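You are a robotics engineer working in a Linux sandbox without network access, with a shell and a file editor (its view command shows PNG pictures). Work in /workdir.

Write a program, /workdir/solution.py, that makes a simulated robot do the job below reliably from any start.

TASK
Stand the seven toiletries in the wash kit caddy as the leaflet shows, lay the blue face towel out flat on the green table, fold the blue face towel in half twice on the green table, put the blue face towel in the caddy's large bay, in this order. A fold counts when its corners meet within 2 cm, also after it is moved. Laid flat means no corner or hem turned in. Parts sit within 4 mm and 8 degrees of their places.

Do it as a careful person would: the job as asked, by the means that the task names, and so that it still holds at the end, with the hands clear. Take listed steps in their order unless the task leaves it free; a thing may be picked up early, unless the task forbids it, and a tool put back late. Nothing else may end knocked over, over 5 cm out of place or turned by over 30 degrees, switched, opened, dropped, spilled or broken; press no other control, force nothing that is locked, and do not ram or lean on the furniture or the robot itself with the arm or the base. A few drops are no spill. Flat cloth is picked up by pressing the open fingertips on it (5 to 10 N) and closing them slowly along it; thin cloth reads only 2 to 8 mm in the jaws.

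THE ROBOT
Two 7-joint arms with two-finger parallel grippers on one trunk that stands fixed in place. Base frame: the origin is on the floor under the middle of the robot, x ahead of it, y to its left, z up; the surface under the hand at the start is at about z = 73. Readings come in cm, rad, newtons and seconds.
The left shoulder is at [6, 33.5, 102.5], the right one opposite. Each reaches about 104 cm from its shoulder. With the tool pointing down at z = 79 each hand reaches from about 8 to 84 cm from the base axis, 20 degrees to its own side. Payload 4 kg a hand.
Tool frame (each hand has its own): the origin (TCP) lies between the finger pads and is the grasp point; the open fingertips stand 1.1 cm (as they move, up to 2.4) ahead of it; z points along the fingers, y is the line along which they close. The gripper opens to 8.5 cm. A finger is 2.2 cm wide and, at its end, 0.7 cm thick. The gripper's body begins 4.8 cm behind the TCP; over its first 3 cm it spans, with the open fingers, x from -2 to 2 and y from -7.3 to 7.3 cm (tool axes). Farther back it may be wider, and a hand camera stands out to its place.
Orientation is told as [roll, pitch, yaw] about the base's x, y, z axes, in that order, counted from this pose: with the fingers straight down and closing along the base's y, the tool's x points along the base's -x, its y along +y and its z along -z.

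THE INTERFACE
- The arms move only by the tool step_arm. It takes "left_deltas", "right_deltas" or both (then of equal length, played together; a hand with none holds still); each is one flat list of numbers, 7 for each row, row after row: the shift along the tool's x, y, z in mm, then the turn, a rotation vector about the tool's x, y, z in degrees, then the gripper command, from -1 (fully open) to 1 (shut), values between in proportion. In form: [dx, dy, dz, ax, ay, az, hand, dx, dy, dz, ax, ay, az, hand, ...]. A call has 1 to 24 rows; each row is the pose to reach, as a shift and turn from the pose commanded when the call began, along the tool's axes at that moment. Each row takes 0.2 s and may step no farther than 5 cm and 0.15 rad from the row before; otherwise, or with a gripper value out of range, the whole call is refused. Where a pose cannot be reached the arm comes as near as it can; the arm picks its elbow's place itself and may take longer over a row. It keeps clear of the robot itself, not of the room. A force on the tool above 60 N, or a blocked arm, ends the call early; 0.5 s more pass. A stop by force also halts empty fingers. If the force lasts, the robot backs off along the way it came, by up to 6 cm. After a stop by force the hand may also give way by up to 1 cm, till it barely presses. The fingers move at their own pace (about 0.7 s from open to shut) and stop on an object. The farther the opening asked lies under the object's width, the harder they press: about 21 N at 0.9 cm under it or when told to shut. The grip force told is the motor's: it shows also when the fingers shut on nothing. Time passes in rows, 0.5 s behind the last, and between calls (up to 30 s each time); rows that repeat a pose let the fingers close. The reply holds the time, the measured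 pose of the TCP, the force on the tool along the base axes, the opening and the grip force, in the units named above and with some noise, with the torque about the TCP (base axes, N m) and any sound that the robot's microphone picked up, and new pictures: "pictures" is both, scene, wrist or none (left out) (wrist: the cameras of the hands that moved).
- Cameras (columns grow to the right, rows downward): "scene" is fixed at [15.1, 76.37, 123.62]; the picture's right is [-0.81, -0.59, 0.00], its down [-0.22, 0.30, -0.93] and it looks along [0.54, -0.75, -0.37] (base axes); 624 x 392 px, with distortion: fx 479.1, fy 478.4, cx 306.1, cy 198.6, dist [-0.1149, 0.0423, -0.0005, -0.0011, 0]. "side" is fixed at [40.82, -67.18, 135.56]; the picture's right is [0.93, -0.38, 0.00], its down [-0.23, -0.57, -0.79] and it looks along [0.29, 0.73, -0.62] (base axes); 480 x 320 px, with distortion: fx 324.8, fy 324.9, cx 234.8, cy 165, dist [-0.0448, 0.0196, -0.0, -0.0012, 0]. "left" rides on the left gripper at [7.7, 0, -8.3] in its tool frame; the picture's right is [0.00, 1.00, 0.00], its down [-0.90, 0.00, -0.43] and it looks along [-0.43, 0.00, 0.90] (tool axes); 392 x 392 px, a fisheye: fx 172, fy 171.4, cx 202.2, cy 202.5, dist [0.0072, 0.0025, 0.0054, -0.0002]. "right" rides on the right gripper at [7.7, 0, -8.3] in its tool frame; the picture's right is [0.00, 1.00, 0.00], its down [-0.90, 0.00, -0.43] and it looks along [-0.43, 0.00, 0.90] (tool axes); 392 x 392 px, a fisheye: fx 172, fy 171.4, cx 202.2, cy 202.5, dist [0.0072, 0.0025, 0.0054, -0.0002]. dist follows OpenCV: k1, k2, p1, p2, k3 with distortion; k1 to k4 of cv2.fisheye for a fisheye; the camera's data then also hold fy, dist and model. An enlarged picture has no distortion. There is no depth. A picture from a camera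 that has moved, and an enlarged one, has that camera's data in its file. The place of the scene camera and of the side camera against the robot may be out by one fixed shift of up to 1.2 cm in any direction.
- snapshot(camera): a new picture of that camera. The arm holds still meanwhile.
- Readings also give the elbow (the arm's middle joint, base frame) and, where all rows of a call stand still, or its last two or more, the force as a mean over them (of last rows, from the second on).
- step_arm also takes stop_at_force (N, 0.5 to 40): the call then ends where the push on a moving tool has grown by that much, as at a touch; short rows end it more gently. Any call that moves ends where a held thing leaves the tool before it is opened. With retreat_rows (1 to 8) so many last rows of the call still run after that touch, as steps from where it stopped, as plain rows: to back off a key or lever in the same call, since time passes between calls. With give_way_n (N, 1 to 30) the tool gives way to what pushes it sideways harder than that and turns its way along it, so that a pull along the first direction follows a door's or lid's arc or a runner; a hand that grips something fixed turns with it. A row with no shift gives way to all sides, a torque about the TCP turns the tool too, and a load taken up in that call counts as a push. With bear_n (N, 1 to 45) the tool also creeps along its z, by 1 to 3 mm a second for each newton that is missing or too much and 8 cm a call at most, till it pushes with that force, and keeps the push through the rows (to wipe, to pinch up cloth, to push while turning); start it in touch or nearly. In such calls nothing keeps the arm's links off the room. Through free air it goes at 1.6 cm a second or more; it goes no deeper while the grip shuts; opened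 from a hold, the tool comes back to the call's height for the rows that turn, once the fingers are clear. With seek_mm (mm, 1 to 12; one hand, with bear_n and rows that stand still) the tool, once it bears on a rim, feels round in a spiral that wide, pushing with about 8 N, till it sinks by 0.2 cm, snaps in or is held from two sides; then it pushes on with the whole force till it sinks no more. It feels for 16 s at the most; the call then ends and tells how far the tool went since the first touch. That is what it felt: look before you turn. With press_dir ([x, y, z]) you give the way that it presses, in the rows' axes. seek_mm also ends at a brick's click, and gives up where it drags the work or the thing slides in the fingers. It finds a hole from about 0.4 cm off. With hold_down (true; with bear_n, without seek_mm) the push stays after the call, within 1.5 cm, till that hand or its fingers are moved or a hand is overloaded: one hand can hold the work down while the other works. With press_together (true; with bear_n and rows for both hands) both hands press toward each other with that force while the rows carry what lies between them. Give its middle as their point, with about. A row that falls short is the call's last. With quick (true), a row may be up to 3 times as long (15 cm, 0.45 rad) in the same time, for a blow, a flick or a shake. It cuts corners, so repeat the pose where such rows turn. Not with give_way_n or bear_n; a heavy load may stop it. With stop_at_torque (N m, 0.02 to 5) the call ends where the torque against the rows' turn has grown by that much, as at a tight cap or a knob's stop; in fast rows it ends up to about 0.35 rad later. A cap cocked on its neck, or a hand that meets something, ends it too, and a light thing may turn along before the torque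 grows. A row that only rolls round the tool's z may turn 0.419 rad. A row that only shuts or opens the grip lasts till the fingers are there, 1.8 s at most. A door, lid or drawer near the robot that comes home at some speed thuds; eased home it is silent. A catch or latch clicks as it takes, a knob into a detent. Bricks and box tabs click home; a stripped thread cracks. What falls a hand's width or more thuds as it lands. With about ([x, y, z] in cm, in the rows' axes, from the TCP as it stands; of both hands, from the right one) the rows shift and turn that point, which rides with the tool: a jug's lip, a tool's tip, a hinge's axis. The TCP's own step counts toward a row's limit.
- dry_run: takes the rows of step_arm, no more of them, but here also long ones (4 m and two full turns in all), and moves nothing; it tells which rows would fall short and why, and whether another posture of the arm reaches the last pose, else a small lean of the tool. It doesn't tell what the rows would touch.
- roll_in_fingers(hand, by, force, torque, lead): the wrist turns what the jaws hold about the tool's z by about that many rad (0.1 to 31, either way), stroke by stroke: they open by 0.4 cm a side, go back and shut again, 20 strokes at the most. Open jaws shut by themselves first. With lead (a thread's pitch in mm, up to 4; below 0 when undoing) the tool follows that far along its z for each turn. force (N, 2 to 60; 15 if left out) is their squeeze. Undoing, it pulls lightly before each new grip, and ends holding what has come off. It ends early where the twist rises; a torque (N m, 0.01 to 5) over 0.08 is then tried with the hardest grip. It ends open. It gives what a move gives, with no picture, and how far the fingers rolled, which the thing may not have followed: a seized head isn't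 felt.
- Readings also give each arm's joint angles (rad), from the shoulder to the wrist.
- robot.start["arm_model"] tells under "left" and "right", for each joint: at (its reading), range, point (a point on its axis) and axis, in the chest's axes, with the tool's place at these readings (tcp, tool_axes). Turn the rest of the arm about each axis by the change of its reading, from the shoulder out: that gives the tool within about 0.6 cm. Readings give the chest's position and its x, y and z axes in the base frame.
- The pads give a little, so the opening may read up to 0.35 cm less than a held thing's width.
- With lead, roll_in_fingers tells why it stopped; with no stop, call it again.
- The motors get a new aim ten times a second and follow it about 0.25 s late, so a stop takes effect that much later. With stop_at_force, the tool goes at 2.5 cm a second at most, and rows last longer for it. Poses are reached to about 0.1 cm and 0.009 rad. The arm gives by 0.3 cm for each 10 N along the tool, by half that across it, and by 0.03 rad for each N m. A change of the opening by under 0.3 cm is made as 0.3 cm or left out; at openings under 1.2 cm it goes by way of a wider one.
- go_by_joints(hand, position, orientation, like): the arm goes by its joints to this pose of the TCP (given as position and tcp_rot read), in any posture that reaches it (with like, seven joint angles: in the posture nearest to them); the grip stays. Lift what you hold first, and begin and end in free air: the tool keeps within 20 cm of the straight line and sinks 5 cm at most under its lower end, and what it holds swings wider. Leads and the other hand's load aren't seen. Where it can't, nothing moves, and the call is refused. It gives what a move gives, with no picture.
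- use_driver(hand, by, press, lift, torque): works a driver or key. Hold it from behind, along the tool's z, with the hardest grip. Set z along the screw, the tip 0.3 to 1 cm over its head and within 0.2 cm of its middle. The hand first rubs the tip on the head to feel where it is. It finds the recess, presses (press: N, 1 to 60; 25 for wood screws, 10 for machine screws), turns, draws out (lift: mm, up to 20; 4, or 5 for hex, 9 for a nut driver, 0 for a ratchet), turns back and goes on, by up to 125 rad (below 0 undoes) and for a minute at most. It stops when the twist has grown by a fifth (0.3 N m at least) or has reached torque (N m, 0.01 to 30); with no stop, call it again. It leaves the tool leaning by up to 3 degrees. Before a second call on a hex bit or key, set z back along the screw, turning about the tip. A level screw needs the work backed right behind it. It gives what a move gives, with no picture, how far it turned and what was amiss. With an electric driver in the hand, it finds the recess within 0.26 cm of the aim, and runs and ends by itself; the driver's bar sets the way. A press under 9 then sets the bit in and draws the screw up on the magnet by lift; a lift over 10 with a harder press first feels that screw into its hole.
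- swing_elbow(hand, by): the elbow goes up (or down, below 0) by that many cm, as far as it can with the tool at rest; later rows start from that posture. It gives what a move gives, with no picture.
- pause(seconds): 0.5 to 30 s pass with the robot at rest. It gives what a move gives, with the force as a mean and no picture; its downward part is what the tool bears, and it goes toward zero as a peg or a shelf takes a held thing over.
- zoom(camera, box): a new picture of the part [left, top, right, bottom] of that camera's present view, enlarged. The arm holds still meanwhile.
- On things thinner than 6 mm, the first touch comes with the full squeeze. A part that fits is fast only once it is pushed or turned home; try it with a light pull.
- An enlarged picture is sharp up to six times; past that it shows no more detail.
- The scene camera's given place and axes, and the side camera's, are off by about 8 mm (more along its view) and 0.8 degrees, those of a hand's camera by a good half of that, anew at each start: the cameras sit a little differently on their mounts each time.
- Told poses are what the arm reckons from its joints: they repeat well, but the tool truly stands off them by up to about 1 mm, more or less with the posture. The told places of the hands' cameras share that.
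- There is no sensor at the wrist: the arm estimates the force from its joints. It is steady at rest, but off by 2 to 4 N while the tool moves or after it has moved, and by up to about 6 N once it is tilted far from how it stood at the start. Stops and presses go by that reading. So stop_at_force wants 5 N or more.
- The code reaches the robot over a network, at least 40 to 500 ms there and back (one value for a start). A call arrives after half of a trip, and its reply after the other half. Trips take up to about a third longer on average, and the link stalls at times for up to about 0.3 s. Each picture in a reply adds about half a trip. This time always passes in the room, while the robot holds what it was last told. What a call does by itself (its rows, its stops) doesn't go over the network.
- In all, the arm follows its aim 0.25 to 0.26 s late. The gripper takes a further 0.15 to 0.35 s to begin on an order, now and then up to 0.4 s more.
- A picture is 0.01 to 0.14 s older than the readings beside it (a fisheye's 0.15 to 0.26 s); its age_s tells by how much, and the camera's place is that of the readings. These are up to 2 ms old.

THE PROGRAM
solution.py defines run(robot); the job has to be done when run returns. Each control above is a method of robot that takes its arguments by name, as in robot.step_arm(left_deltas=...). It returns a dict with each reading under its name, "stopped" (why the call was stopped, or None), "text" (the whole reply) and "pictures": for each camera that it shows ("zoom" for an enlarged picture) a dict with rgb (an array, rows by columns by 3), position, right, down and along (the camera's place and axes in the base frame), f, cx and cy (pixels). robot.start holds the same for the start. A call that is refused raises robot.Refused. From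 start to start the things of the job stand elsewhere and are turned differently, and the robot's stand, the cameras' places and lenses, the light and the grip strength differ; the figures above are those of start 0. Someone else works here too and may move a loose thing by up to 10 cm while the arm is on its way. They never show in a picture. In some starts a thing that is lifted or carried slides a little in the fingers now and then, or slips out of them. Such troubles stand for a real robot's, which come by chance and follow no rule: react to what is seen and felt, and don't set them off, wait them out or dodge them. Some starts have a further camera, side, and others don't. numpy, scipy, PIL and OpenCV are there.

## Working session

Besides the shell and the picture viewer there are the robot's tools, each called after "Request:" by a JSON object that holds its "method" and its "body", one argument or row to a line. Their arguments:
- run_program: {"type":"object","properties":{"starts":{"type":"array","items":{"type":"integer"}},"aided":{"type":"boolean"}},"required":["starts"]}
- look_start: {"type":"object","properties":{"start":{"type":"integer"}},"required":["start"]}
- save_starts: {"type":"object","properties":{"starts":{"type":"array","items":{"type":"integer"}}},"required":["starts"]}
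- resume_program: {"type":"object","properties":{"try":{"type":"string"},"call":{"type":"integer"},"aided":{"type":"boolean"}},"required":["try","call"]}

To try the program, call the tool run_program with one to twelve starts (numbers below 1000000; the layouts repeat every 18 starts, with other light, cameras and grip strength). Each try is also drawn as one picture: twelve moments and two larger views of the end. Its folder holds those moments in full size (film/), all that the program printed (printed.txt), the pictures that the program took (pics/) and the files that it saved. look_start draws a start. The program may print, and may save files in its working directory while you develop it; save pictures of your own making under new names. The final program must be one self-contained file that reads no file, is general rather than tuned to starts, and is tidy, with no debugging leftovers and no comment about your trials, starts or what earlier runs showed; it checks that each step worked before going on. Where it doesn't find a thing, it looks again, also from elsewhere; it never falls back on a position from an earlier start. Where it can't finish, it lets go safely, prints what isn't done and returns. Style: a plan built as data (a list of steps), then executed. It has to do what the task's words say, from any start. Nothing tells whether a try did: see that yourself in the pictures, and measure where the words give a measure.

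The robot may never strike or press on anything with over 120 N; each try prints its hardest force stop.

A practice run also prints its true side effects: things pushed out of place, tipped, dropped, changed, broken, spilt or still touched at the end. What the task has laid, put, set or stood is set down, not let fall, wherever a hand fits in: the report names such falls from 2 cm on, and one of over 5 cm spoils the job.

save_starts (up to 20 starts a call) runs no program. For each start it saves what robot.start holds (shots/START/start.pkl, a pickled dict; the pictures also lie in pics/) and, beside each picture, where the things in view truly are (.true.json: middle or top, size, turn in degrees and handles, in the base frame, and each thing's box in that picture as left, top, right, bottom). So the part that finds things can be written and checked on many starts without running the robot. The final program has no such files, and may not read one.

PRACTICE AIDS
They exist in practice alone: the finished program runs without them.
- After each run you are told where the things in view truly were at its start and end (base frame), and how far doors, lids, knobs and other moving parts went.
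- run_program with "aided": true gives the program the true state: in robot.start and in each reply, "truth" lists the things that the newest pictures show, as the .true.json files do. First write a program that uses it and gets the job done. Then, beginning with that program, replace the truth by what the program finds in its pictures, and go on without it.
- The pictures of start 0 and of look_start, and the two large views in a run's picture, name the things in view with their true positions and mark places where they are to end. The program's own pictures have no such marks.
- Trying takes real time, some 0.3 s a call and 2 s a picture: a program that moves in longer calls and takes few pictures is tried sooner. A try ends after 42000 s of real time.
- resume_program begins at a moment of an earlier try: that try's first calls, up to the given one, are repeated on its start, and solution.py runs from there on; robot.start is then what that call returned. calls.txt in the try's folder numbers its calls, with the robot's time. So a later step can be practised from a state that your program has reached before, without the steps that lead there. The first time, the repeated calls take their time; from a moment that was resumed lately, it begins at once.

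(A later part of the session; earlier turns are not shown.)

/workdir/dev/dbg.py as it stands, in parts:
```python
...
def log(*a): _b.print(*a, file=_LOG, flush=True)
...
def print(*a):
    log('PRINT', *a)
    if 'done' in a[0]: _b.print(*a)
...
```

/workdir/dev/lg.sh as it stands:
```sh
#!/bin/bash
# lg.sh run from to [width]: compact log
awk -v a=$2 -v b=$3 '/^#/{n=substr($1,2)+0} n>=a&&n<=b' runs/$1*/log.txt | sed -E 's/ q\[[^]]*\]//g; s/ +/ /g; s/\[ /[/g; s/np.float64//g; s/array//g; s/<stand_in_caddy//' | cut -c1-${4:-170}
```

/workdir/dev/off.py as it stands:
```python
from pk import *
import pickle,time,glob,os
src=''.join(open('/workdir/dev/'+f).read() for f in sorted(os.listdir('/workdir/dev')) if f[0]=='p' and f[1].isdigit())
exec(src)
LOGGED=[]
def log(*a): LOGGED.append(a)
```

```bash
cd /workdir; for s in 216 222; do dev/lg.sh 014_start$s 0 75 150 | grep -v '^peaks' | head -48; done; grep -h '^calib\|^spot' runs/014*/log.txt | cut -c1-110
```

```text
cwd /workdir/runs/014_start216 216
#1 4s go_b swing<park<find_caddy<attempt<execute L[34.96 52.04 102.99][0 0 52] F[0 -1 1] w8.53 g0
#2 7s step go<caddy_sightings<find_caddy<attempt<execute R[54.13 -28.44 107.42][0 0 -57] F[1 0 0] w8.53 g0
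#4 8s zoom caddy_sightings<find_caddy<attempt<execute
spot [67.3 -17.4 -0.02] 0.6236069202423096
#5 12s step go<calibrate<find_caddy<attempt<execute R[53.92 -8.51 106.75][0 0 -69] F[-2 -1 -2] w8.53 g0
#7 13s zoom calibrate<find_caddy<attempt<execute
#8 17s step go<calibrate<find_caddy<attempt<execute R[54.03 -38.47 106.99][0 0 -69] F[0 0 0] w8.53 g0
#10 18s zoom calibrate<find_caddy<attempt<execute
#11 22s step go<calibrate<find_caddy<attempt<execute R[60.86 -24.71 87.97][0 0 -69] F[-1 0 1] w8.53 g0
#13 23s zoom calibrate<find_caddy<attempt<execute
#14 25s step rise<go<calibrate<find_caddy<attempt<execute R[60.85 -24.72 93. ][0 0 -69] F[0 -1 -2] w8.53 g0
#15 29s step go<calibrate<find_caddy<attempt<execute R[51.02 -19.9 96.85][0 0 -160] F[0 -2 1] w8.53 g0
#17 30s zoom calibrate<find_caddy<attempt<execute
#18 35s step go<calibrate<find_caddy<attempt<execute R[55.9 -9.98 87.92][0 0 108] F[-1 0 0] w8.53 g0
#20 36s zoom calibrate<find_caddy<attempt<execute
calib right [67.23 -17.04 -0. -0.37 -0.01 -0.16] [0.07 0.4 -0.03] 0.6050069541029207
#21 43s step rise<park<match_cameras<attempt<execute R[55.82 -10.09 97.05][0 0 108] F[1 -2 -2] w8.53 g0
#22 56s go_b swing<park<match_cameras<attempt<execute R[35.02 -51.97 103.01][0 0 -52] F[0 0 0] w8.53 g0
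#23 66s go_b swing<go<calibrate<match_cameras<attempt<execute L[50.4 3.07 103.05][0 0 178] F[0 0 0] w8.53 g0
#24 68s step go<calibrate<match_cameras<attempt<execute L[50.41 3.08 103.09][0 0 178] F[1 0 0] w8.53 g0
#26 69s zoom calibrate<match_cameras<attempt<execute
#27 72s step go<calibrate<match_cameras<attempt<execute L[54.24 -15.93 99.05][8 -2 -120] F[1 2 1] w8.53 g0
#29 74s zoom calibrate<match_cameras<attempt<execute
#30 77s step go<calibrate<match_cameras<attempt<execute L[50.38 -4.85 89.01][0 0 178] F[0 1 0] w8.53 g0
#32 78s zoom calibrate<match_cameras<attempt<execute
#33 80s step rise<go<calibrate<match_cameras<attempt<execute L[50.36 -4.89 92.98][0 0 178] F[0 1 -1] w8.53 g0
#34 83s step go<calibrate<match_cameras<attempt<execute L[55.67 -3.92 95.15][0 0 109] F[0 -1 1] w8.53 g0
#36 84s zoom calibrate<match_cameras<attempt<execute
calib left [68.41 -17.11 0. 0.39 -0.34 -0.1 ] [-0.18 -0.57 -0.09] 0.9463028169014085
#37 88s step rise<park<match_cameras<attempt<execute L[55.59 -3.95 96.95][0 0 109] F[0 0 0] w8.53 g0
#38 95s go_b swing<park<match_cameras<attempt<execute L[35.06 51.99 103.04][0 0 52] F[1 0 -1] w8.53 g0
#39 98s step go<survey<find_toiletries<locate<attempt<execute R[53.89 -38.87 105.7 ][0 0 -90] F[-1 1 1] w8.53 g0
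#41 99s zoom survey<find_toiletries<locate<attempt<execute
#42 102s step go<survey<find_toiletries<locate<attempt<execute R[49.55 -20.83 105.46][0 0 -90] F[1 -1 -1] w8.53 g0
#44 104s zoom survey<find_toiletries<locate<attempt<execute
#45 106s step go<survey<find_toiletries<locate<attempt<execute R[51.41 -0.76 105.46][0 0 -90] F[0 0 2] w8.53 g0
#47 108s zoom survey<find_toiletries<locate<attempt<execute
#48 114s step go<look_down_on<locate<attempt<execute R[41.04 -23.28 90.52][0 0 -90] F[-1 0 1] w8.53 g0
#50 115s zoom look_down_on<locate<attempt<execute
fit_standing shampoo bottle [41. -15.63 -0. ] 1.0
colours 1.0 0.69
grip shampoo bottle ((1.4738978467409611), ([41. , -15.63, 79.1 , 0. , 0. , -5.26]), (2.8), (-4.710490011664369))
#51 117s step rise<go<pick<attempt<execute R[41.09 -23.29 95.05][0 0 -90] F[0 -1 0] w8.53 g0
#52 129s go_b swing<go<pick<attempt<execute R[45.08 -9.19 94.97][0 0 58] F[1 0 0] w8.53 g0
#53 130s step go<pick<attempt<execute R[45.14 -9.08 90.64][0 0 59] F[-2 0 1] w8.53 g0
#54 131s step go<look_down_on<pick<attempt<execute R[44.99 -9.06 90.53][0 0 59] F[-1 0 1] w8.53 g0
#56 132s zoom look_down_on<pick<attempt<execute
cwd /workdir/runs/014_start222 222
#1 6s go_b swing<park<find_caddy<attempt<execute L[34.98 52.01 103.01][0 0 52] F[1 -1 -1] w8.53 g0
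#2 20s go_b swing<go<caddy_sightings<find_caddy<attempt<execute R[53.88 -28.16 108.34][0 0 -57] F[1 2 -1] w8.53 g0
#3 20s step go<caddy_sightings<find_caddy<attempt<execute R[54. -28.24 108.17][0 0 -57] F[0 2 0] w8.53 g0
#5 21s zoom caddy_sightings<find_caddy<attempt<execute
spot [63.7 -33.3 -0.02] 0.5914673805236816
#6 24s step go<calibrate<find_caddy<attempt<execute R[50.17 -24.14 107.6 ][0 0 -69] F[0 0 -1] w8.53 g0
#8 24s zoom calibrate<find_caddy<attempt<execute
#9 28s step go<calibrate<find_caddy<attempt<execute R[50.15 -53.99 107.74][0 0 -69] F[0 2 1] w8.53 g0
#11 29s zoom calibrate<find_caddy<attempt<execute
#12 32s step go<calibrate<find_caddy<attempt<execute R[57.19 -40.36 88.54][0 0 -69] F[1 2 0] w8.53 g0
#14 33s zoom calibrate<find_caddy<attempt<execute
#15 34s step rise<go<calibrate<find_caddy<attempt<execute R[57.27 -40.31 93.06][0 0 -69] F[0 1 0] w8.53 g0
#16 38s step go<calibrate<find_caddy<attempt<execute R[47.67 -35.71 97.66][0 0 -160] F[1 0 -1] w8.53 g0
#18 39s zoom calibrate<find_caddy<attempt<execute
#19 42s step go<calibrate<find_caddy<attempt<execute R[52.33 -26.22 88.56][0 0 108] F[-1 1 0] w8.53 g0
#21 43s zoom calibrate<find_caddy<attempt<execute
calib right [64.22 -32.91 -0. 0.5 0.69 -1.23] [0.5 0.3 -0.55] 0.6091794158553546
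#22 51s step rise<park<match_cameras<attempt<execute R[52.34 -26.2 97.07][0 0 108] F[0 2 -2] w8.53 g0
#23 62s go_b swing<park<match_cameras<attempt<execute R[35.03 -52.01 102.92][0 0 -52] F[1 2 -2] w8.53 g0
#24 73s go_b swing<go<calibrate<match_cameras<attempt<execute L[47.43 -12.83 103.09][0 0 177] F[2 -2 0] w8.53 g0
#25 74s step go<calibrate<match_cameras<attempt<execute L[47.37 -12.7 103. ][0 0 178] F[1 -1 0] w8.53 g0
#27 75s zoom calibrate<match_cameras<attempt<execute
#28 78s step go<calibrate<match_cameras<attempt<execute L[51.34 -31.79 99.01][23 -11 -122] F[0 2 2] w8.53 g0
#30 79s zoom calibrate<match_cameras<attempt<execute
#31 82s step go<calibrate<match_cameras<attempt<execute L[47.47 -20.82 89.07][0 0 178] F[2 0 1] w8.53 g0
#33 83s zoom calibrate<match_cameras<attempt<execute
#34 84s step rise<go<calibrate<match_cameras<attempt<execute L[47.48 -20.86 92.89][1 1 178] F[2 -1 1] w8.53 g0
#35 86s step go<calibrate<match_cameras<attempt<execute L[52.6 -19.8 95.17][-4 8 108] F[0 0 0] w8.53 g0
#37 87s zoom calibrate<match_cameras<attempt<execute
calib left [63.21 -32.04 -0. 0.39 0.23 0.97] [0.45 -0.31 -0.48] 0.9497307001795332
#38 91s step rise<park<match_cameras<attempt<execute L[52.57 -19.8 96.93][-3 8 109] F[0 0 -1] w8.53 g0
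#39 99s go_b swing<park<match_cameras<attempt<execute L[35.01 52. 102.99][0 0 52] F[2 0 -1] w8.53 g0
#40 101s step go<survey<find_toiletries<locate<attempt<execute R[49.21 -53.3 106.24][0 0 -90] F[-1 2 -1] w8.53 g0
#42 102s zoom survey<find_toiletries<locate<attempt<execute
#43 104s step go<survey<find_toiletries<locate<attempt<execute R[44.13 -35.42 106.26][0 0 -90] F[1 1 0] w8.53 g0
#45 105s zoom survey<find_toiletries<locate<attempt<execute
#46 108s step go<survey<find_toiletries<locate<attempt<execute R[46.1 -15.35 106.4 ][0 0 -90] F[1 1 0] w8.53 g0
#48 108s zoom survey<find_toiletries<locate<attempt<execute
#49 114s step go<look_down_on<locate<attempt<execute R[44.95 -41.5 91.17][0 0 -90] F[0 1 1] w8.53 g0
#51 115s zoom look_down_on<locate<attempt<execute
fit_standing shampoo bottle [44.88 -34.03 -0. ] 1.0
colours 1.0 0.54
grip shampoo bottle ((1.5178415439209014), ([44.88, -34.03, 79.1 , 0. , 0. , -4.74]), (2.8), (-4.7139428739251175))
#52 117s step rise<go<pick<attempt<execute R[44.94 -41.62 92.49][0 0 -90] F[-1 2 -1] w8.53 g0
#53 118s step rise<go<pick<attempt<execute R[44.89 -41.55 95.08][0 0 -90] F[0 2 -2] w8.53 g0
#54 128s go_b swing<go<pick<attempt<execute R[45.17 -26.71 94.97][0 0 88] F[0 0 -1] w8.53 g0
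#55 129s step go<pick<attempt<execute R[45.17 -26.66 92.53][0 0 89] F[-1 -1 1] w8.53 g0
spot [ 67.3  -17.4   -0.02] 0.6236069202423096
calib right [ 67.23 -17.04  -0.    -0.37  -0.01  -0.16] [ 0.07  0.4  -0.03] 0.6050069541029207
calib left [ 68.41 -17.11   0.     0.39  -0.34  -0.1 ] [-0.18 -0.57 -0.09] 0.9463028169014085
spot [ 58.6  -24.9    0.02] 0.6334626078605652
calib right [ 58.5  -25.01   0.03  -0.04  -0.05  -0.18] [-0.05 -0.32 -0.07] 0.9450625869262865
calib left [ 58.48 -25.     0.03   0.16   0.46   0.81] [ 0.05  0.17 -0.38] 0.9506172839506173
spot [ 57.4  -15.3    0.02] 0.6663970351219177
calib right [ 57.4  -15.98   0.02  -0.5    0.29   0.02] [-0.28 -0.02  0.27] 0.9464534075104312
calib left [ 57.44 -15.99   0.02  -0.63   0.13  -0.67] [ 0.2  -0.02  0.25] 0.9460869565217391
spot [ 58.3  -29.1   -0.06] 0.7293058037757874
calib right [ 58.46 -29.1   -0.06   0.24   0.24   0.14] [ 0.34 -0.14  0.23] 0.9430159833217512
calib left [ 58.54 -29.01  -0.06   0.45   0.28  -0.14] [ 0.16 -0.1   0.22] 0.9451327433628318
spot [ 63.4  -25.5   -0.06] 0.7716999053955078
calib right [ 63.51 -25.91  -0.06   0.19  -0.01   0.65] [-0.12 -0.48  0.19] 0.9444058373870744
calib left [ 63.39 -26.05  -0.06   0.34  -0.04   0.52] [-0.16 -0.12  0.12] 0.9454225352112676
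spot [ 58.3  -26.7    0.02] 0.7165932059288025
calib right [ 58.3  -27.1   -0.    -0.72   0.05   0.34] [0.13 0.39 0.37] 0.9444058373870744
calib left [ 58.14 -26.97   0.    -0.13   0.26  -1.38] [-0.12 -0.01 -0.39] 0.9532215357458076
spot [ 63.7  -33.3   -0.02] 0.5914673805236816
calib right [ 64.22 -32.91  -0.     0.5    0.69  -1.23] [ 0.5   0.3  -0.55] 0.6091794158553546
calib left [ 63.21 -32.04  -0.     0.39   0.23   0.97] [ 0.45 -0.31 -0.48] 0.9497307001795332
spot [ 64.3  -32.7    0.02] 0.6764928102493286
spot [ 52.3  -22.2   -0.02] 0.7290912866592407
calib right [ 53.21 -22.11  -0.     0.24  -0.08   0.73] [-0.34  0.36  0.44] 0.9298611111111111
calib left [ 53.39 -21.89   0.01  -0.23   0.08  -0.7 ] [-0.03  0.43 -0.58] 0.9532215357458076
spot [ 58.   -27.    -0.06] 0.7105883359909058
calib right [ 58.92 -26.56  -0.05   0.56   0.13   0.19] [0.03 0.35 0.29] 0.9444444444444444
calib left [ 58.99 -26.49  -0.05   0.02   0.24  -0.15] [ 0.26 -0.18  0.39] 0.9444933920704845
spot [ 58.3  -14.7    0.06] 0.7684448957443237
calib right [ 58.95 -15.53   0.05   0.29   0.38   1.1 ] [-0.1  -0.13 -0.05] 0.9344033496161898
calib left [ 59.   -15.4    0.05   0.26   0.28   0.15] [ 0.31 -0.28 -0.15] 0.9587357330992098
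spot [ 53.8  -16.8   -0.02] 0.6395905613899231
calib right [ 53.51 -16.26  -0.01  -0.14  -0.35  -0.41] [ 0.22  0.25 -0.48] 0.9463040446304045
calib left [ 53.52 -16.27  -0.01  -0.17   0.4    1.15] [-0.02 -0.16 -0.48] 0.944396177237185
spot [ 61.6  -28.2   -0.02] 0.7383070588111877
calib right [ 61.21 -27.7   -0.03   0.27  -0.49  -0.87] [-0.26 -0.56 -0.33] 0.9456824512534819
calib left [ 61.3  -27.64  -0.02   0.69  -0.     0.41] [ 0.25 -0.45  0.05] 0.9452780229479258
```

```bash
cd /workdir; for r in runs/01[1-4]*; do grep -B3 'held thing left' $r/log.txt | grep '^#\|^carry' | sed -E 's/ q\[[^]]*\]//g; s/ +/ /g; s/\[ /[/g; s/<attempt<execute//; s/ F\[[^]]*\]//; s/STOP.*held thing left.*/SLIP/' | tail -n 40 | grep -B1 SLIP | grep -v '^--' | cut -c1-120 | sed "s/^/${r#*start} /"; done | grep -v 'zoom' | head -50; grep -c SLID runs/01[1-4]*/log.txt | grep -v ':0'
```

```text
152 carry 78.4 [51.11 -37.79]
152 #190 323s step carry<insert R[51.14 -38.11 83.83][0 0 88] w1.68 g0 SLIP
157 carry 78.4 [43.65 -21.02]
157 #90 175s step carry<insert R[37.52 -25.96 84.52][0 0 88] w2.22 g0 SLIP
157 carry 78.4 [61.19 -26.82]
157 #156 288s step carry<insert R[62.5 -32.29 83.47][0 0 108] w2.69 g0 SLIP
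157 carry 78.4 [47.43 -6.42]
157 #263 472s step carry<insert R[48.41 -2.54 82.96][0 0 -81] w4.41 g0 SLIP
157 carry 81.6 [42.65 -6.27]
157 #356 612s step carry<insert R[39.17 5.06 91.1 ][0 0 -104] w2.22 g0 SLIP
198 carry 78.4 [67.31 -23.59]
198 #93 159s step carry<insert R[64.81 -19.98 84.45][0 0 89] w2.24 g0 SLIP
199 carry 78.4 [57.19 -35.49]
199 #146 247s step carry<insert R[60.76 -37.83 83.69][0 0 95] w1.81 g3 SLIP
203 carry 78.4 [41.11 -25.89]
203 #269 468s step carry<insert R[41.35 -26.04 89.06][0 1 -38] w2.4 g0 SLIP
209 carry 78.4 [48.19 -17.61]
209 #353 540s step carry<insert R[47.54 -14.96 82.9 ][0 0 -90] w4.41 g0 SLIP
216 #1051 2058s step pinch<lay_out L[70.71 20.38 75.78][6 0 -176] w0.65 g6 R[69.44 -0.92 75.85][-6 0 -179] F[1 -3 7] w0.68 g
216 #1052 2059s step take_up<pinch<lay_out L[70.62 20.3 76.23][6 0 -176] w0.59 g5 R[69.33 -0.85 76.38][-6 0 -179] F[1 0 1] w
221 carry 78.4 [59.21 -36.21]
221 #124 206s step carry<insert R[60.53 -37.25 83.57][0 0 89] w2.63 g0 SLIP
221 carry 78.4 [57.24 -29.06]
221 #194 324s step carry<insert R[55.26 -29.25 83.57][0 0 89] w2.72 g0 SLIP
221 carry 81.6 [48.47 -37.99]
221 #432 688s step carry<insert R[49.42 -39.97 86.54][0 0 -76] w3.25 g0 SLIP
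runs/011_start146/log.txt:5
runs/011_start147/log.txt:2
runs/011_start148/log.txt:2
runs/011_start152/log.txt:2
runs/011_start154/log.txt:2
runs/011_start157/log.txt:1
runs/011_start158/log.txt:3
runs/011_start159/log.txt:3
runs/011_start161/log.txt:2
runs/013_start198/log.txt:3
runs/013_start199/log.txt:2
runs/013_start200/log.txt:1
runs/013_start201/log.txt:4
runs/013_start202/log.txt:2
runs/013_start204/log.txt:3
runs/013_start206/log.txt:3
runs/013_start207/log.txt:4
runs/013_start208/log.txt:2
runs/013_start209/log.txt:1
runs/014_start217/log.txt:1
runs/014_start218/log.txt:2
runs/014_start219/log.txt:2
runs/014_start220/log.txt:1
runs/014_start221/log.txt:2
runs/014_start222/log.txt:7
runs/014_start223/log.txt:4
runs/014_start224/log.txt:1
runs/014_start225/log.txt:1
runs/014_start226/log.txt:2
runs/014_start227/log.txt:4
```

```bash
cd /workdir; cat > dev/td.py <<'EOF'
# drag experiments
import sys,glob,re,numpy as np
def nums(s): return np.array([float(x) for x in re.findall(r'-?\d+\.?\d*',s)])
def f(a): return ','.join(f'{x:4.1f}' for x in a)
for r in sorted(glob.glob('/workdir/runs/'+sys.argv[1]+'*')):
    s=int(r.split('start')[1]); last=None; pend=None; k=0; var={}
    for l in open(r+'/log.txt'):
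        if l.startswith('VARIANT'): var[l.split()[1]]=l.split()[2]
        if l.startswith('DRAG'): pend=(pend or '')+l[5:].strip().replace('left','L').replace('right',' R'); pend=re.sub(r'(\.\d)\d+',r'\1',pend); k=0
        if l.startswith('EASED'): ez=nums(l.replace('float64',''))[[0,3]]
        if not l.startswith('TOWEL'): continue
        m=re.search(r'c2 \[(.*?)\] d0 \[(.*?)\] d1 \[(.*?)\] d3 \[(.*?)\]',l); c2,d0,d1,d3=[nums(m[i]) for i in (1,2,3,4)]
        P=np.array([0*d1,d1,d0,d3])+c2
        if pend:
            k+=1
            if k<2: continue
            print(s,var.get('depth'),var.get('inset','-'),ez,pend,'=>',' | '.join(f(p[:2]) for p in P-last)); pend=None
        last=P
EOF
python3 dev/td.py 014 | grep -v '^2\(16\|22\|24\|25\|19\).*(' ; python3 dev/tf.py 014 | sed -E 's/hF1.*hands[^ ]* ?[^ ]* ?[^F]*F1/F1/; s/depth=[0-9.]*//g; s/inset=[0-9.]*//g' | cut -c1-210
```

```text
217 0.12 2.5 [1.5 2.3] (-1, 0) =>  0.0, 0.0 | -0.5,-0.1 | -0.6,-0.1 | -0.8,-0.1
217 0.12 2.5 [1.4 2.9] (1, 0) =>  0.0, 0.0 |  0.1, 0.1 |  0.5, 0.0 |  0.9, 0.1
217 0.12 2.5 [1.86 1.9 ] (0, 1) =>  0.0, 0.1 |  0.0,-0.1 |  0.0, 0.3 |  0.0, 0.3
217 0.12 2.5 [1.87 1.5 ] (0, -1) =>  0.0,-0.1 |  0.0,-0.1 | -0.2,-0.8 |  0.0,-0.7
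218 0.25 - [0.7 2.5] L -0.0 -0.2 R 0.1 -0.4 =>  0.1,-0.4 |  0.1,-0.4 |  0.0,-0.1 | -0.1,-0.1
218 0.25 2.5 [1.89 0.8 ] (-1, 0) =>  0.0,-0.1 | -0.3, 0.0 | -0.3,-0.1 | -0.6,-0.1
218 0.25 2.5 [1.64 1.9 ] (1, 0) =>  0.0, 0.1 |  0.6, 0.0 |  0.7, 0.1 |  0.9, 0.1
218 0.25 2.5 [1.68 1.5 ] (0, 1) =>  0.0, 0.0 |  0.0, 0.1 |  0.0, 0.7 |  0.1, 0.8
218 0.25 2.5 [1.5 1.1] (0, -1) =>  0.0, 0.0 |  0.0,-0.1 |  0.0,-0.4 |  0.0,-0.7
219 0.0 - [0.66 4.6 ] L -1.1 0.1 R 0.9 0.2 =>  0.8, 0.3 |  0.8, 0.2 | -1.0, 0.4 | -0.9, 0.3
220 0.12 6.0 [1.77 3.4 ] (-1, 0) => -0.4,-0.1 | -0.5,-0.2 | -0.6,-0.1 | -0.8,-0.2
220 0.12 6.0 [1.85 1.8 ] (1, 0) =>  0.0, 0.0 |  0.1, 0.0 |  0.2, 0.0 |  0.8, 0.2
220 0.12 6.0 [1.77 1.4 ] (0, 1) => -0.1, 0.0 | -0.2, 0.2 | -0.1, 0.4 | -0.1, 0.5
220 0.12 6.0 [1.83 2.  ] (0, -1) =>  0.1, 0.0 |  0.2,-0.2 |  0.2,-0.1 |  0.3,-0.3
221 0.25 6.0 [1.59 1.  ] (-1, 0) => -0.3,-0.1 | -0.3,-0.1 | -0.4,-0.1 | -0.7,-0.1
221 0.25 6.0 [1.51 1.6 ] (1, 0) =>  0.0, 0.0 |  0.1, 0.0 |  0.5, 0.1 |  1.0, 0.2
221 0.25 6.0 [1.75 0.9 ] (0, 1) =>  0.0, 0.1 |  0.0, 0.0 |  0.1, 0.1 | -0.2, 0.3
221 0.25 6.0 [1.86 0.1 ] (0, -1) =>  0.0, 0.0 |  0.0,-0.1 |  0.0, 0.0 |  0.4,-0.2
222 0.0 - [0.62 5.9 ] L 0.1 -0.9 R 5.4e-17 -0.9 => -0.2,-1.0 | -0.3,-1.1 |  0.1,-0.8 |  0.0,-0.7
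223 0.12 - [0.76 3.2 ] L -0.0 0.0 R 0.4 -0.0 =>  0.3, 0.0 |  0.3, 0.0 |  0.0, 0.1 | -0.2, 0.1
223 0.12 2.5 [1.67 0.5 ] (-1, 0) =>  0.0, 0.0 | -0.2,-0.1 | -0.4,-0.1 | -1.0,-0.2
223 0.12 2.5 [1.82 1.4 ] (1, 0) =>  0.0, 0.0 |  0.1, 0.0 |  0.3, 0.0 |  0.8, 0.2
223 0.12 2.5 [1.87 2.  ] (0, 1) =>  0.0, 0.0 |  0.1, 0.1 |  0.0, 0.3 |  0.1, 0.7
223 0.12 2.5 [1.56 2.5 ] (0, -1) =>  0.0, 0.0 |  0.0,-0.2 | -0.1,-0.6 | -0.1,-0.8
226 0.12 - [0.62 4.6 ] L -0.4 -0.4 R 0.0 -0.3 => -0.1,-0.4 |  0.0,-0.3 | -0.3,-0.3 | -0.4,-0.3
226 0.12 6.0 [1.39 1.9 ] (-1, 0) => -0.2, 0.0 | -0.3, 0.0 | -0.4, 0.0 | -0.6, 0.0
226 0.12 6.0 [1.43 1.8 ] (1, 0) =>  0.0, 0.0 |  0.2,-0.1 |  0.3,-0.1 |  0.5, 0.0
226 0.12 6.0 [1.4 2.2] (0, 1) =>  0.0, 0.0 | -0.1, 0.4 | -0.1, 0.6 |  0.0, 0.7
226 0.12 6.0 [1.22 2.7 ] (0, -1) =>  0.1, 0.0 |  0.2,-0.4 |  0.4,-0.5 |  0.3,-0.5
227 0.25 - [0.78 0.4 ] L 0.0 -0.0 R -0.0 -0.5 => -0.2,-0.4 | -0.2,-0.4 |  0.1, 0.0 |  0.0,-0.1
227 0.25 6.0 [2.11 1.4 ] (-1, 0) =>  0.0, 0.0 |  0.0, 0.0 |  0.0, 0.0 |  0.0, 0.0
227 0.25 6.0 [1.64 1.2 ] (1, 0) =>  0.0, 0.0 |  0.1, 0.0 |  0.1, 0.0 |  0.5, 0.2
227 0.25 6.0 [1.64 1.3 ] (0, 1) =>  0.0, 0.0 |  0.0, 0.0 |  0.1, 0.5 |  0.0, 0.6
227 0.25 6.0 [2. 1.] (0, -1) =>  0.0, 0.0 |  0.0, 0.0 |  0.0, 0.0 |  0.1, 0.0
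== 216 a-2.2
== 217 a-2.8 side1=0.6 side1=0.6 
  F1 a-0.6 m[ 0.3, 0.0] L[ 0.6,-0.9, 1.3] R[-0.1,-0.7, 1.2] fix1=0 
  hF2 m[-0.1, 0.4] 0[-0.0, 2.2, 4.9] 1[-0.1,-0.6, 1.1] 3[-1.7, 6.4, 2.5] hand[-6.1, 3.6] F2 m[ 0.0, 0.0] 0[ 0.0,-0.4, 1.3] 1[ 0.0,-0.6, 0.7] 3[-0.6, 0.1, 2.2] w3=6.0 sweep3=0  
== 218 a-2.4 side1=0.6 side1=0.6 
  F1 a-1.4 m[ 0.4, 0.0] L[ 0.0,-0.8, 1.3] R[-0.2,-0.5, 1.3] fix1=1  F1 a-1.0 m[ 0.1,-0.4] L[ 0.1,-0.8, 1.2] R[-0.2,-0.5, 1.4] 
  hF2 m[-0.0, 0.4] 0[-0.0, 2.5, 5.0] 1[-0.1,-0.5, 1.2] 3[-1.7, 7.3, 2.6] hand[-6.2, 3.8] F2 m[ 0.1,-0.3] 0[ 0.1,-0.5, 1.2] 1[-0.1,-0.5, 0.6] 3[ 0.1, 0.8, 2.2] w3=6.0 sweep3=2.5  
== 219 a-3.5 side1=0.6 side1=0.6 
  F1 a-2.6 m[ 0.2,-0.1] L[ 1.2,-1.1, 1.2] R[-0.9,-1.2, 0.4] fix1=1  F1 a0.8 m[ 0.8, 0.3] L[ 1.0,-1.1, 1.3] R[-1.0,-1.3, 0.4] 
  hF2 m[ 0.1, 0.2] 0[ 0.1, 2.3, 5.2] 1[-1.0,-1.3, 0.4] 3[-2.7, 6.2, 3.1] hand[-6.2, 3.8] F2 m[-0.1,-0.4] 0[ 0.3,-0.5, 1.2] 1[-1.0,-1.3, 0.4] 3[-0.8, 0.0, 2.3] w3=6.0 w3=6.0 w3=6.0 w3=6.0
== 220 a-2.9 side1=0.6 side1=0.6 
  F1 a-0.6 m[ 0.2, 0.0] L[ 0.9,-0.8, 1.1] R[-0.3,-0.8, 1.2] fix1=0 
  hF2 m[ 0.0, 0.0] 0[-0.1, 2.8, 5.2] 1[-0.3,-0.8, 1.0] 3[-3.1, 5.9, 4.3] hand[-6.1, 3.9] F2 m[-0.1,-0.4] 0[ 0.1,-0.1, 1.5] 1[-0.2,-0.8, 0.7] 3[-0.8, 0.6, 2.2] w3=6.0 sweep3=2.5  
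== 221 a-1.4 side1=0.6 side1=0.6 
  F1 a-0.2 m[ 0.2,-0.2] L[ 0.7,-1.5, 0.7] R[-0.8,-1.0, 0.4] fix1=0 
  hF2 m[ 0.1, 0.5] 0[-0.2, 2.3, 4.9] 1[-0.9,-1.0, 0.5] 3[-4.2, 6.6, 3.5] hand[-6.3, 3.6] F2 m[-0.1,-0.4] 0[ 0.1,-0.2, 1.3] 1[-1.0,-0.9, 0.4] 3[-0.6,-0.0, 1.9] w3=6.0 sweep3=0  
== 222 a-6.5 side1=0.6 side1=0.6 
  F1 a-7.5 m[ 0.0, 0.0] L[-0.2,-0.0, 0.9] R[ 0.0, 0.0, 0.8] fix1=1  F1 a-7.8 m[-0.1,-1.0] L[-0.1,-0.1, 0.9] R[-0.1,-0.1, 0.7] 
  hF2 m[-0.0, 0.3] 0[ 0.7, 5.7, 5.1] 1[-0.1,-0.1, 0.8] 3[-0.4, 7.2, 4.9] hand[-6.5, 4.3] F2 m[ 0.1,-0.1] 0[ 1.3, 0.4, 1.0] 1[-0.1,-0.0, 0.6] 3[ 1.7, 1.9, 1.9] w3=6.0 sweep3=2.5  
== 223 a4.0 side1=0.6 side1=0.6 
  F1 a2.6 m[ 0.0, 0.0] L[ 0.1,-1.0, 1.3] R[-0.4,-1.0, 0.5] fix1=1  F1 a3.6 m[ 0.3,-0.0] L[ 0.2,-1.0, 1.2] R[-0.5,-1.0, 0.4] 
  hF2 m[ 0.0, 0.4] 0[ 0.2, 2.4, 4.9] 1[-0.5,-1.0, 0.5] 3[-2.3, 7.3, 2.3] hand[-6.0, 3.6] F2 m[ 0.1,-0.1] 0[ 0.4,-0.1, 1.3] 1[-0.6,-1.0, 0.4] 3[ 0.1, 0.4, 2.3] w3=6.0 sweep3=0  
== 224 a5.0 side1=0.6 side1=0.6 
  F1 a3.1 m[ 0.6, 0.1] L[ 0.3,-0.3, 1.0] R[ 0.4,-1.0, 1.0] fix1=0 
  hF2 m[-0.1,-0.2] 0[ 0.3, 2.6, 5.2] 1[ 0.4,-1.0, 0.9] 3[-2.9, 7.5, 3.0] hand[-5.8, 3.6] F2 m[ 0.0, 0.0] 0[ 0.5,-0.6, 1.4] 1[ 0.4,-1.0, 0.6] 3[ 0.4, 0.4, 2.0] w3=6.0 sweep3=2.5  
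== 225 a-2.4 side1=0.6 side1=0.6 
  F1 a-2.2 m[ 0.2, 0.1] L[ 0.3,-0.8, 0.7] R[-0.1,-0.9, 1.2] fix1=0 
  hF2 m[-0.1, 0.3] 0[-0.7, 2.3, 5.1] 1[ 0.0,-0.8, 1.1] 3[-2.5, 5.3, 4.0] hand[-6.1, 3.5] F2 m[ 0.1,-0.1] 0[-0.6,-0.9, 1.5] 1[ 0.0,-0.8, 0.8] 3[-0.8, 0.6, 2.3] w3=6.0 sweep3=0  
== 226 a-2.4 side1=0.6 side1=0.6 
  F1 a-1.6 m[ 0.3, 0.0] L[ 0.4,-0.6, 0.9] R[-0.1,-0.6, 1.5] fix1=1  F1 a-1.0 m[-0.1,-0.4] L[ 0.5,-0.6, 0.9] R[ 0.0,-0.5, 1.3] 
  hF2 m[-0.0, 0.6] 0[ 0.2, 3.0, 5.2] 1[ 0.1,-0.6, 1.1] 3[-1.8, 7.1, 2.7] hand[-6.0, 3.8] F2 m[ 0.1,-0.2] 0[ 0.2,-0.5, 1.6] 1[ 0.1,-0.6, 0.6] 3[-0.0, 0.7, 2.0] w3=6.0 sweep3=2.5  
== 227 a-0.6 side1=0.6 side1=0.6 
  F1 a-2.0 m[ 0.1,-0.1] L[-0.1,-0.9, 1.2] R[ 0.0,-0.5, 0.7] fix1=1  F1 a-2.4 m[-0.2,-0.4] L[ 0.0,-0.8, 1.0] R[ 0.0,-0.5, 0.6] 
  hF2 m[ 0.1, 0.5] 0[-0.6, 2.8, 4.9] 1[ 0.0,-0.5, 0.7] 3[-2.8, 6.3, 4.0] hand[-6.2, 3.9] F2 m[ 0.0,-0.2] 0[-0.1,-0.0, 1.2] 1[ 0.0,-0.5, 0.5] 3[-0.6, 1.0, 2.5] w3=6.0 sweep3=0  
```

```bash
cd /workdir; python3 dev/tc.py 014 | sed 's/depth=[0-9.]*//g; s/inset=[0-9.]*//g'; grep -h 'BAYPOS\|INBAY' runs/014*/log.txt | tr '\n' ' ' | sed 's/BAYPOS/\n/g'; echo; python3 dev/ts.py 014 | grep -v '^  F\|^  BAY\|^  CAR' | sed -E 's/side1.*//; s/ c3\[[^]]*\] c1\[[^]]*\]//g; s/!!.*//' | cut -c1-150 | grep -v '^ *$' | grep '==\|ends'
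```

```text
== 217 F2   0.1, 0.2,-1.1 |  0.2,-0.4,-0.4 |  0.2,-0.2, 0.2 | -0.5, 0.3, 1.2 max 0.9
== 218 F2  -0.0, 0.0,-1.0 | -0.1,-0.5,-0.4 |  0.1,-0.4, 0.2 |  0.1, 0.9, 1.2 max 1.3
== 219 F2   0.4, 0.4,-1.0 | -0.6,-0.8,-0.6 |  0.7,-0.1, 0.2 | -0.4, 0.5, 1.3 max 1.6
== 220 F2   0.2, 0.1,-1.1 |  0.0,-0.7,-0.4 |  0.3,-0.0, 0.4 | -0.6, 0.7, 1.1 max 1.5
== 221 F2   0.4, 0.3,-0.9 | -0.6,-0.6,-0.5 |  0.5, 0.1, 0.4 | -0.2, 0.3, 1.0 max 1.3
== 222 F2  -0.7,-0.6,-0.9 | -0.8,-0.6,-0.3 |  0.6,-0.2, 0.1 |  0.9, 1.4, 1.0 max 2.6
== 223 F2   0.0, 0.2,-1.0 | -0.6,-0.8,-0.6 |  0.4, 0.0, 0.3 |  0.1, 0.6, 1.3 max 1.5
== 224 F2  -0.3, 0.3,-1.0 |  0.1,-0.7,-0.4 |  0.1,-0.3, 0.4 |  0.1, 0.7, 1.0 max 1.4
== 225 F2   0.3, 0.3,-1.1 |  0.4,-0.5,-0.3 | -0.2,-0.6, 0.4 | -0.5, 0.9, 1.1 max 1.6
== 226 F2  -0.1, 0.1,-1.1 |  0.0,-0.5,-0.5 |  0.1,-0.4, 0.6 | -0.1, 0.8, 0.9 max 1.3
== 227 F2   0.2,-0.1,-1.1 |  0.2,-0.6,-0.6 |  0.1,-0.1, 0.1 | -0.5, 0.9, 1.4 max 1.6

 [ 6.86 -7.04  6.53 -7.73  6.86 -7.04  6.58 -6.33] INBAY True 
 [ 6.22 -7.66  6.02 -7.86  6.32 -7.06  6.52 -6.36] INBAY True 
 [ 6.3  -7.08  5.66 -8.12  6.41 -7.18  5.55 -6.23] INBAY True 
 [ 6.51 -6.89  5.22 -7.7   6.41 -6.79  6.11 -6.49] INBAY True 
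 [ 6.85 -7.62  4.95 -8.12  4.55 -8.12  7.65 -6.12] INBAY False 
 [ 6.5  -7.06  5.21 -8.16  6.1  -7.06  6.6  -6.36] INBAY True 
 [ 6.25 -7.58  5.97 -7.89  5.72 -7.    6.78 -6.25] INBAY True 
 [ 5.88 -7.26  6.57 -7.4   6.72 -6.5   6.14 -5.97] INBAY False 
 [ 6.45 -7.48  6.05 -7.69  6.34 -6.89  6.43 -6.18] INBAY True 
 [ 6.63 -7.25  6.25 -8.06  6.73 -7.15  6.31 -6.26] INBAY True 
== 216 L0 
  ends32 e1.1 g0.84/0.49 span 19.25 open0.92 top75.9 c2[74.3,1.3] r-3.0..0.1 
  ends32 e1.1 g0.81/0.51 open0.95 top75.8 c2[71.7,-3.7] r-2.5..-0.1 
  ends32 e0.8 g1.05/0.27 open0.95 top75.8 c2[74.2,1.4] r-1.9..0.2 
  ends32 e0.9 g0.59/0.59 open0.94 top75.8 c2[71.1,-5.0] r-2.4..-0.7 
  ends01 e1.1 g0.43/0.59 open0.97 top75.9 c2[71.1,-4.8] r-2.1..0.5 
  ends32 e1.1 g0.59/0.0 
  ends32 e1.1 g0.59/0.41 open0.96 top75.7 c2[70.9,-4.8] r-2.4..0.1 
  ends32 e1.2 g0.59/0.35 open0.97 top75.8 c2[71.8,-5.5] r-1.6..0.0 
== 217 L1 
  ends32 e0.1 g0.84/0.4 span 20.59 open0.99 top74.3 c2[65.5,-6.2] r-1.4..0.1 
  ends01 e0.3 g0.44/0.56 open1.0 top73.7 c2[62.2,-10.8] r-0.3..0.6 r-0.3..0.6 g0.4/0.56 
== 218 L2 
  ends32 e0.1 g0.5/0.47 open0.98 top75.0 c2[70.7,3.3] r-3.1..0.2 
  ends01 e0.2 g0.61/0.65 open1.0 top73.7 c2[66.5,-2.2] r-0.4..0.6 r-0.4..0.6 g0.43/0.61 
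== 219 L3 
  ends32 e0.2 g0.72/0.44 open1.0 top74.0 c2[70.0,-14.4] r-0.6..0.1 r-0.6..0.1 g0.44/0.4 
== 220 L4 
  ends32 e0.2 g0.76/0.59 open0.99 top73.8 c2[72.0,-12.6] r-1.0..0.3 r-1.0..0.3 g0.43/0.68 
== 221 L5 
  ends32 e0.4 g0.73/0.59 open0.97 top75.1 c2[68.3,-13.4] r-1.8..0.3 
  ends01 e0.3 g0.56/0.31 open1.0 top73.8 c2[67.8,-12.1] r-1.1..0.5 r-1.1..0.5 g0.59/0.31 
== 222 L6 
  ends32 e1.0 g0.61/0.61 open1.0 top74.0 c2[73.3,-15.1] r-0.8..0.1 r-0.8..0.1 g0.81/0.32 
== 223 L7 
  ends32 e0.1 g1.01/0.65 open1.0 top74.0 c2[65.7,-4.2] r-0.3..0.3 r-0.3..0.3 g0.65/0.4 
== 224 L8 
  ends32 e0.1 g0.72/0.56 open0.98 top74.5 c2[72.1,-6.3] r-1.1..-0.0 r-1.1..-0.0 g0.44/0.44 
== 225 L9 
  ends32 e0.2 g0.7/0.7 open0.99 top74.0 c2[73.5,7.8] open0.99 top74.0 c2[73.5,7.8] r-1.4..0.1 
  ends01 e0.2 g0.77/0.67 open1.0 top74.0 c2[68.8,-0.4] r-0.3..0.7 r-0.3..0.7 g0.61/0.61 
== 226 L10 
  ends32 e0.1 g0.53/0.4 span 19.02 open0.97 top75.5 c2[65.7,2.1] r-3.5..0.3 
  ends01 e0.3 g0.73/0.68 open1.0 top73.8 c2[61.8,-2.4] r-0.4..0.7 r-0.4..0.7 g0.44/0.59 
== 227 L11 
  ends32 e0.2 g0.8/0.44 span 19.22 open0.97 top75.8 c2[74.3,5.5] r-3.9..0.2 
  ends01 e0.3 g0.76/0.4 open1.0 top74.0 c2[71.7,0.1] r-0.7..0.6 r-0.7..0.6 g0.4/0.44 
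```

```bash
cd /workdir; cat dev/tv.py dev/t19.py; for s in 217 219 220 221 223 224 225 227; do echo == $s; grep -h -A2 '^TOWEL  lay_out' runs/014_start$s/log.txt | grep -v '^--' | sed -E 's/quad.*//; s/ +/ /g; s/\[ /[/g; s/TOWEL lay_out//' | grep -v '^#' | cut -c1-140; done
```

```text
from off import *
import sys
# tv.py run start-list : top-down warps of all towel pictures
ims=[]
for r in sys.argv[1].split(','):
    for d in load(r):
        if 'watch_from' in d['by'] and d['cam']=='right' or 'put_in_bay' in d['by'] and 'still' not in d['by'] and 'peek' not in d['by'] and d['cam']=='right' and d['kind']=='zoom':
            v=View(d['pic'],d['err'][d['cam']]); t=d['truth'].get('blue face towel')
            if t is None or t['lies_open']>float(sys.argv[4] if len(sys.argv)>4 else 9): continue
            c=np.array(t['own_corners']); m=np.array(t['centre'][:2] if 'centre' in t else c[:,:2].mean(0)); R=21 if t['lies_open']>.35 else 13
            ch=Chart(m-R,m+R,R/200); im=ch.paint(v,73.4)[0].astype(np.uint8).copy()
            for i,p in enumerate(c):
                q=((p[:2]-ch.low)/ch.cell)[::-1].astype(int); cv2.circle(im,tuple(map(int,q)),4,[(255,0,0),(255,255,0),(0,0,0),(255,0,255)][i],2)
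            ims.append(label(im[::-1,::-1],f"{r[-3:]} #{d['n']}"))
tile(ims,int(sys.argv[2]),int(sys.argv[3]))
from off import *
import sys
ims=[]
for r in sys.argv[1].split(','):
    k=0
    for d in load(r):
        if 'watch_from' in d['by'] and d['cam']=='right':
            v=View(d['pic'],d['err'][d['cam']]); t=d['truth'].get('blue face towel')
            if not .6<t['lies_open']<float(sys.argv[2]): continue
            k+=1
            if k>1: continue
            c=np.array(t['own_corners']); m=c[:,:2].mean(0); R=24
            ch=Chart(m-R,m+R,R/200); im=ch.paint(v,73.4)[0].astype(np.uint8).copy()
            for i,p in enumerate(c):
                q=((p[:2]-ch.low)/ch.cell)[::-1].astype(int); cv2.circle(im,tuple(map(int,q)),4,[(255,0,0),(255,255,0),(0,0,0),(255,0,255)][i],2)
            ims.append(label(im[::-1,::-1],f"{r[-3:]} #{d['n']}"))
tile(ims,4,360)
== 217
 c2 [65.5 -6.2 73.3] d0 [-29.6 26.1 0.3] d1 [-28.1 -2.2 0.1] d3 [-1.6 27.4 0. ] top 74.3 open 0.99 
SEEN [-29.99 26.2 -28.42 -2.28 0.22 -0.12 -1.48 27.37] sides [28.52 28.72 27.54 28.53] area 827
rectangle [-0.38 0.12 -1.36 -0.07 -0.46 -0.46] 1.0
 c2 [62.2 -10.8 73.3] d0 [-27.5 29.3 0. ] d1 [-28.5 1. 0. ] d3 [1.4 28.6 0. ] top 73.7 open 1.0 
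SEEN [-27.67 29.42 -28.76 0.84 0.18 -0.26 1.51 28.64] sides [28.6 28.96 28.93 29.19] area 846
rectangle [-0.3 0.36 0.03 0.59 0.03 0.33] 1.023
== 219
 c2 [70. -14.4 73.3] d0 [-26.4 30.2 0.3] d1 [-28. 2. 0.1] d3 [1.7 27.9 0. ] top 74.0 open 1.0 
SEEN [-26.7 30.33 -28.23 1.9 0.24 -0.27 1.85 28.04] sides [28.47 28.56 28.36 28.64] area 835
rectangle [-0.43 -0.04 -0.54 0.04 0.08 -0.62] 1.01
== 220
 c2 [72. -12.6 73.4] d0 [-26.8 30.3 0.3] d1 [-27.6 2. 0. ] d3 [1.4 28.1 0.4] top 73.8 open 0.99 
SEEN [-26.98 30.4 -27.79 1.82 0.33 -0.26 1.72 27.89] sides [28.59 28.2 28.18 28.82] area 835
rectangle [-0.31 -0.4 -0.72 0.22 0.31 -0.98] 1.01
== 221
 c2 [68.3 -13.4 73.3] d0 [-24.1 32. 0.3] d1 [-26. 3.6 0.1] d3 [4. 27.5 0.5] top 75.1 open 0.97 
SEEN [-24.41 32.1 -26.35 3.52 0.21 -0.37 4.11 27.46] sides [28.64 26.84 28.1 28.9 ] area 806
rectangle [-0.26 -1.76 -0.8 0.3 0.07 -1.47] 0.975
 c2 [67.8 -12.1 73.3] d0 [-27.8 28.3 0.1] d1 [-28.3 0.9 0.3] d3 [0.7 28.5 0.5] top 73.8 open 1.0 
SEEN [-28.19 28.44 -28.64 0.69 0.26 -0.27 0.87 28.46] sides [27.75 28.91 28.73 29.07] area 833
rectangle [-1.15 0.31 -0.17 0.47 -0.18 -0.11] 1.007
== 223
 c2 [65.7 -4.2 73.3] d0 [-29.9 26.1 0.3] d1 [-28.4 -2.2 0.1] d3 [-2. 28.3 0. ] top 74.0 open 1.0 
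SEEN [-30.26 26.28 -28.58 -2.45 0.25 -0.18 -1.96 28.37] sides [28.78 28.92 28.64 28.38] area 837
rectangle [-0.12 0.32 -0.26 -0.22 -0.21 0.05] 1.013
== 224
 c2 [72.1 -6.3 73.3] d0 [-29.1 25.7 0.5] d1 [-28.1 -2.7 0.1] d3 [-2.4 27.7 1. ] top 74.5 open 0.98 
SEEN [-29.38 25.83 -28.3 -2.78 0.15 -0.22 -1.96 27.83] sides [28.63 28.56 28.12 27.5 ] area 820
rectangle [-0.27 -0.04 -0.78 -1.1 -0.98 -0.21] 0.992
== 225
 c2 [73.5 7.8 73.3] d0 [-31.5 23.1 0.3] d1 [-27.9 -5. 0.1] d3 [-3.8 26.9 0.7] top 74.0 open 0.99 
SEEN [-31.75 23.29 -27.99 -5.14 0.26 -0.33 -3.44 27.11] sides [28.67 28.66 27.7 28.57] area 825
 c2 [73.5 7.8 73.3] d0 [-31.5 23.1 0.3] d1 [-27.9 -5. 0.1] d3 [-3.8 26.9 0.7] top 74.0 open 0.99 
SEEN [-31.81 23.12 -28. -5.19 0.31 -0.25 -3.45 27.03] sides [28.57 28.74 27.54 28.64] area 826
rectangle [-0.33 0.14 -1.36 0.04 -0.71 -0.11] 0.999
 c2 [68.8 -0.4 73.3] d0 [-27.4 28.9 0.3] d1 [-28.5 0.5 0. ] d3 [1.2 28.2 0.7] top 74.0 open 1.0 
SEEN [-27.75 29.03 -28.7 0.3 0.26 -0.35 1.57 28.2 ] sides [28.75 28.97 28.58 29.33] area 846
rectangle [-0.15 0.37 -0.32 0.73 -0.05 0.38] 1.024
== 227
 c2 [74.3 5.5 73.3] d0 [-30.1 25.1 0. ] d1 [-28.1 -3.5 0.2] d3 [-2.6 24.4 0. ] top 75.8 open 0.97 
SEEN [-30.32 25.45 -28.44 -3.52 0.18 -0.14 -2.53 24.75] sides [29.03 28.82 25.04 27.8 ] area 814
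rectangle [0.13 0.22 -3.86 -0.8 -0.65 -1.78] 0.984
 c2 [71.7 0.1 73.3] d0 [-28.3 27.9 0. ] d1 [-28.2 -0.1 0.1] d3 [0.3 28.6 0.7] top 74.0 open 1.0 
SEEN [-28.55 28.01 -28.38 -0.15 0.1 -0.06 0.59 28.76] sides [28.16 28.48 28.82 29.15] area 830
rectangle [-0.74 -0.12 -0.08 0.55 -0.43 0.21] 1.004
```

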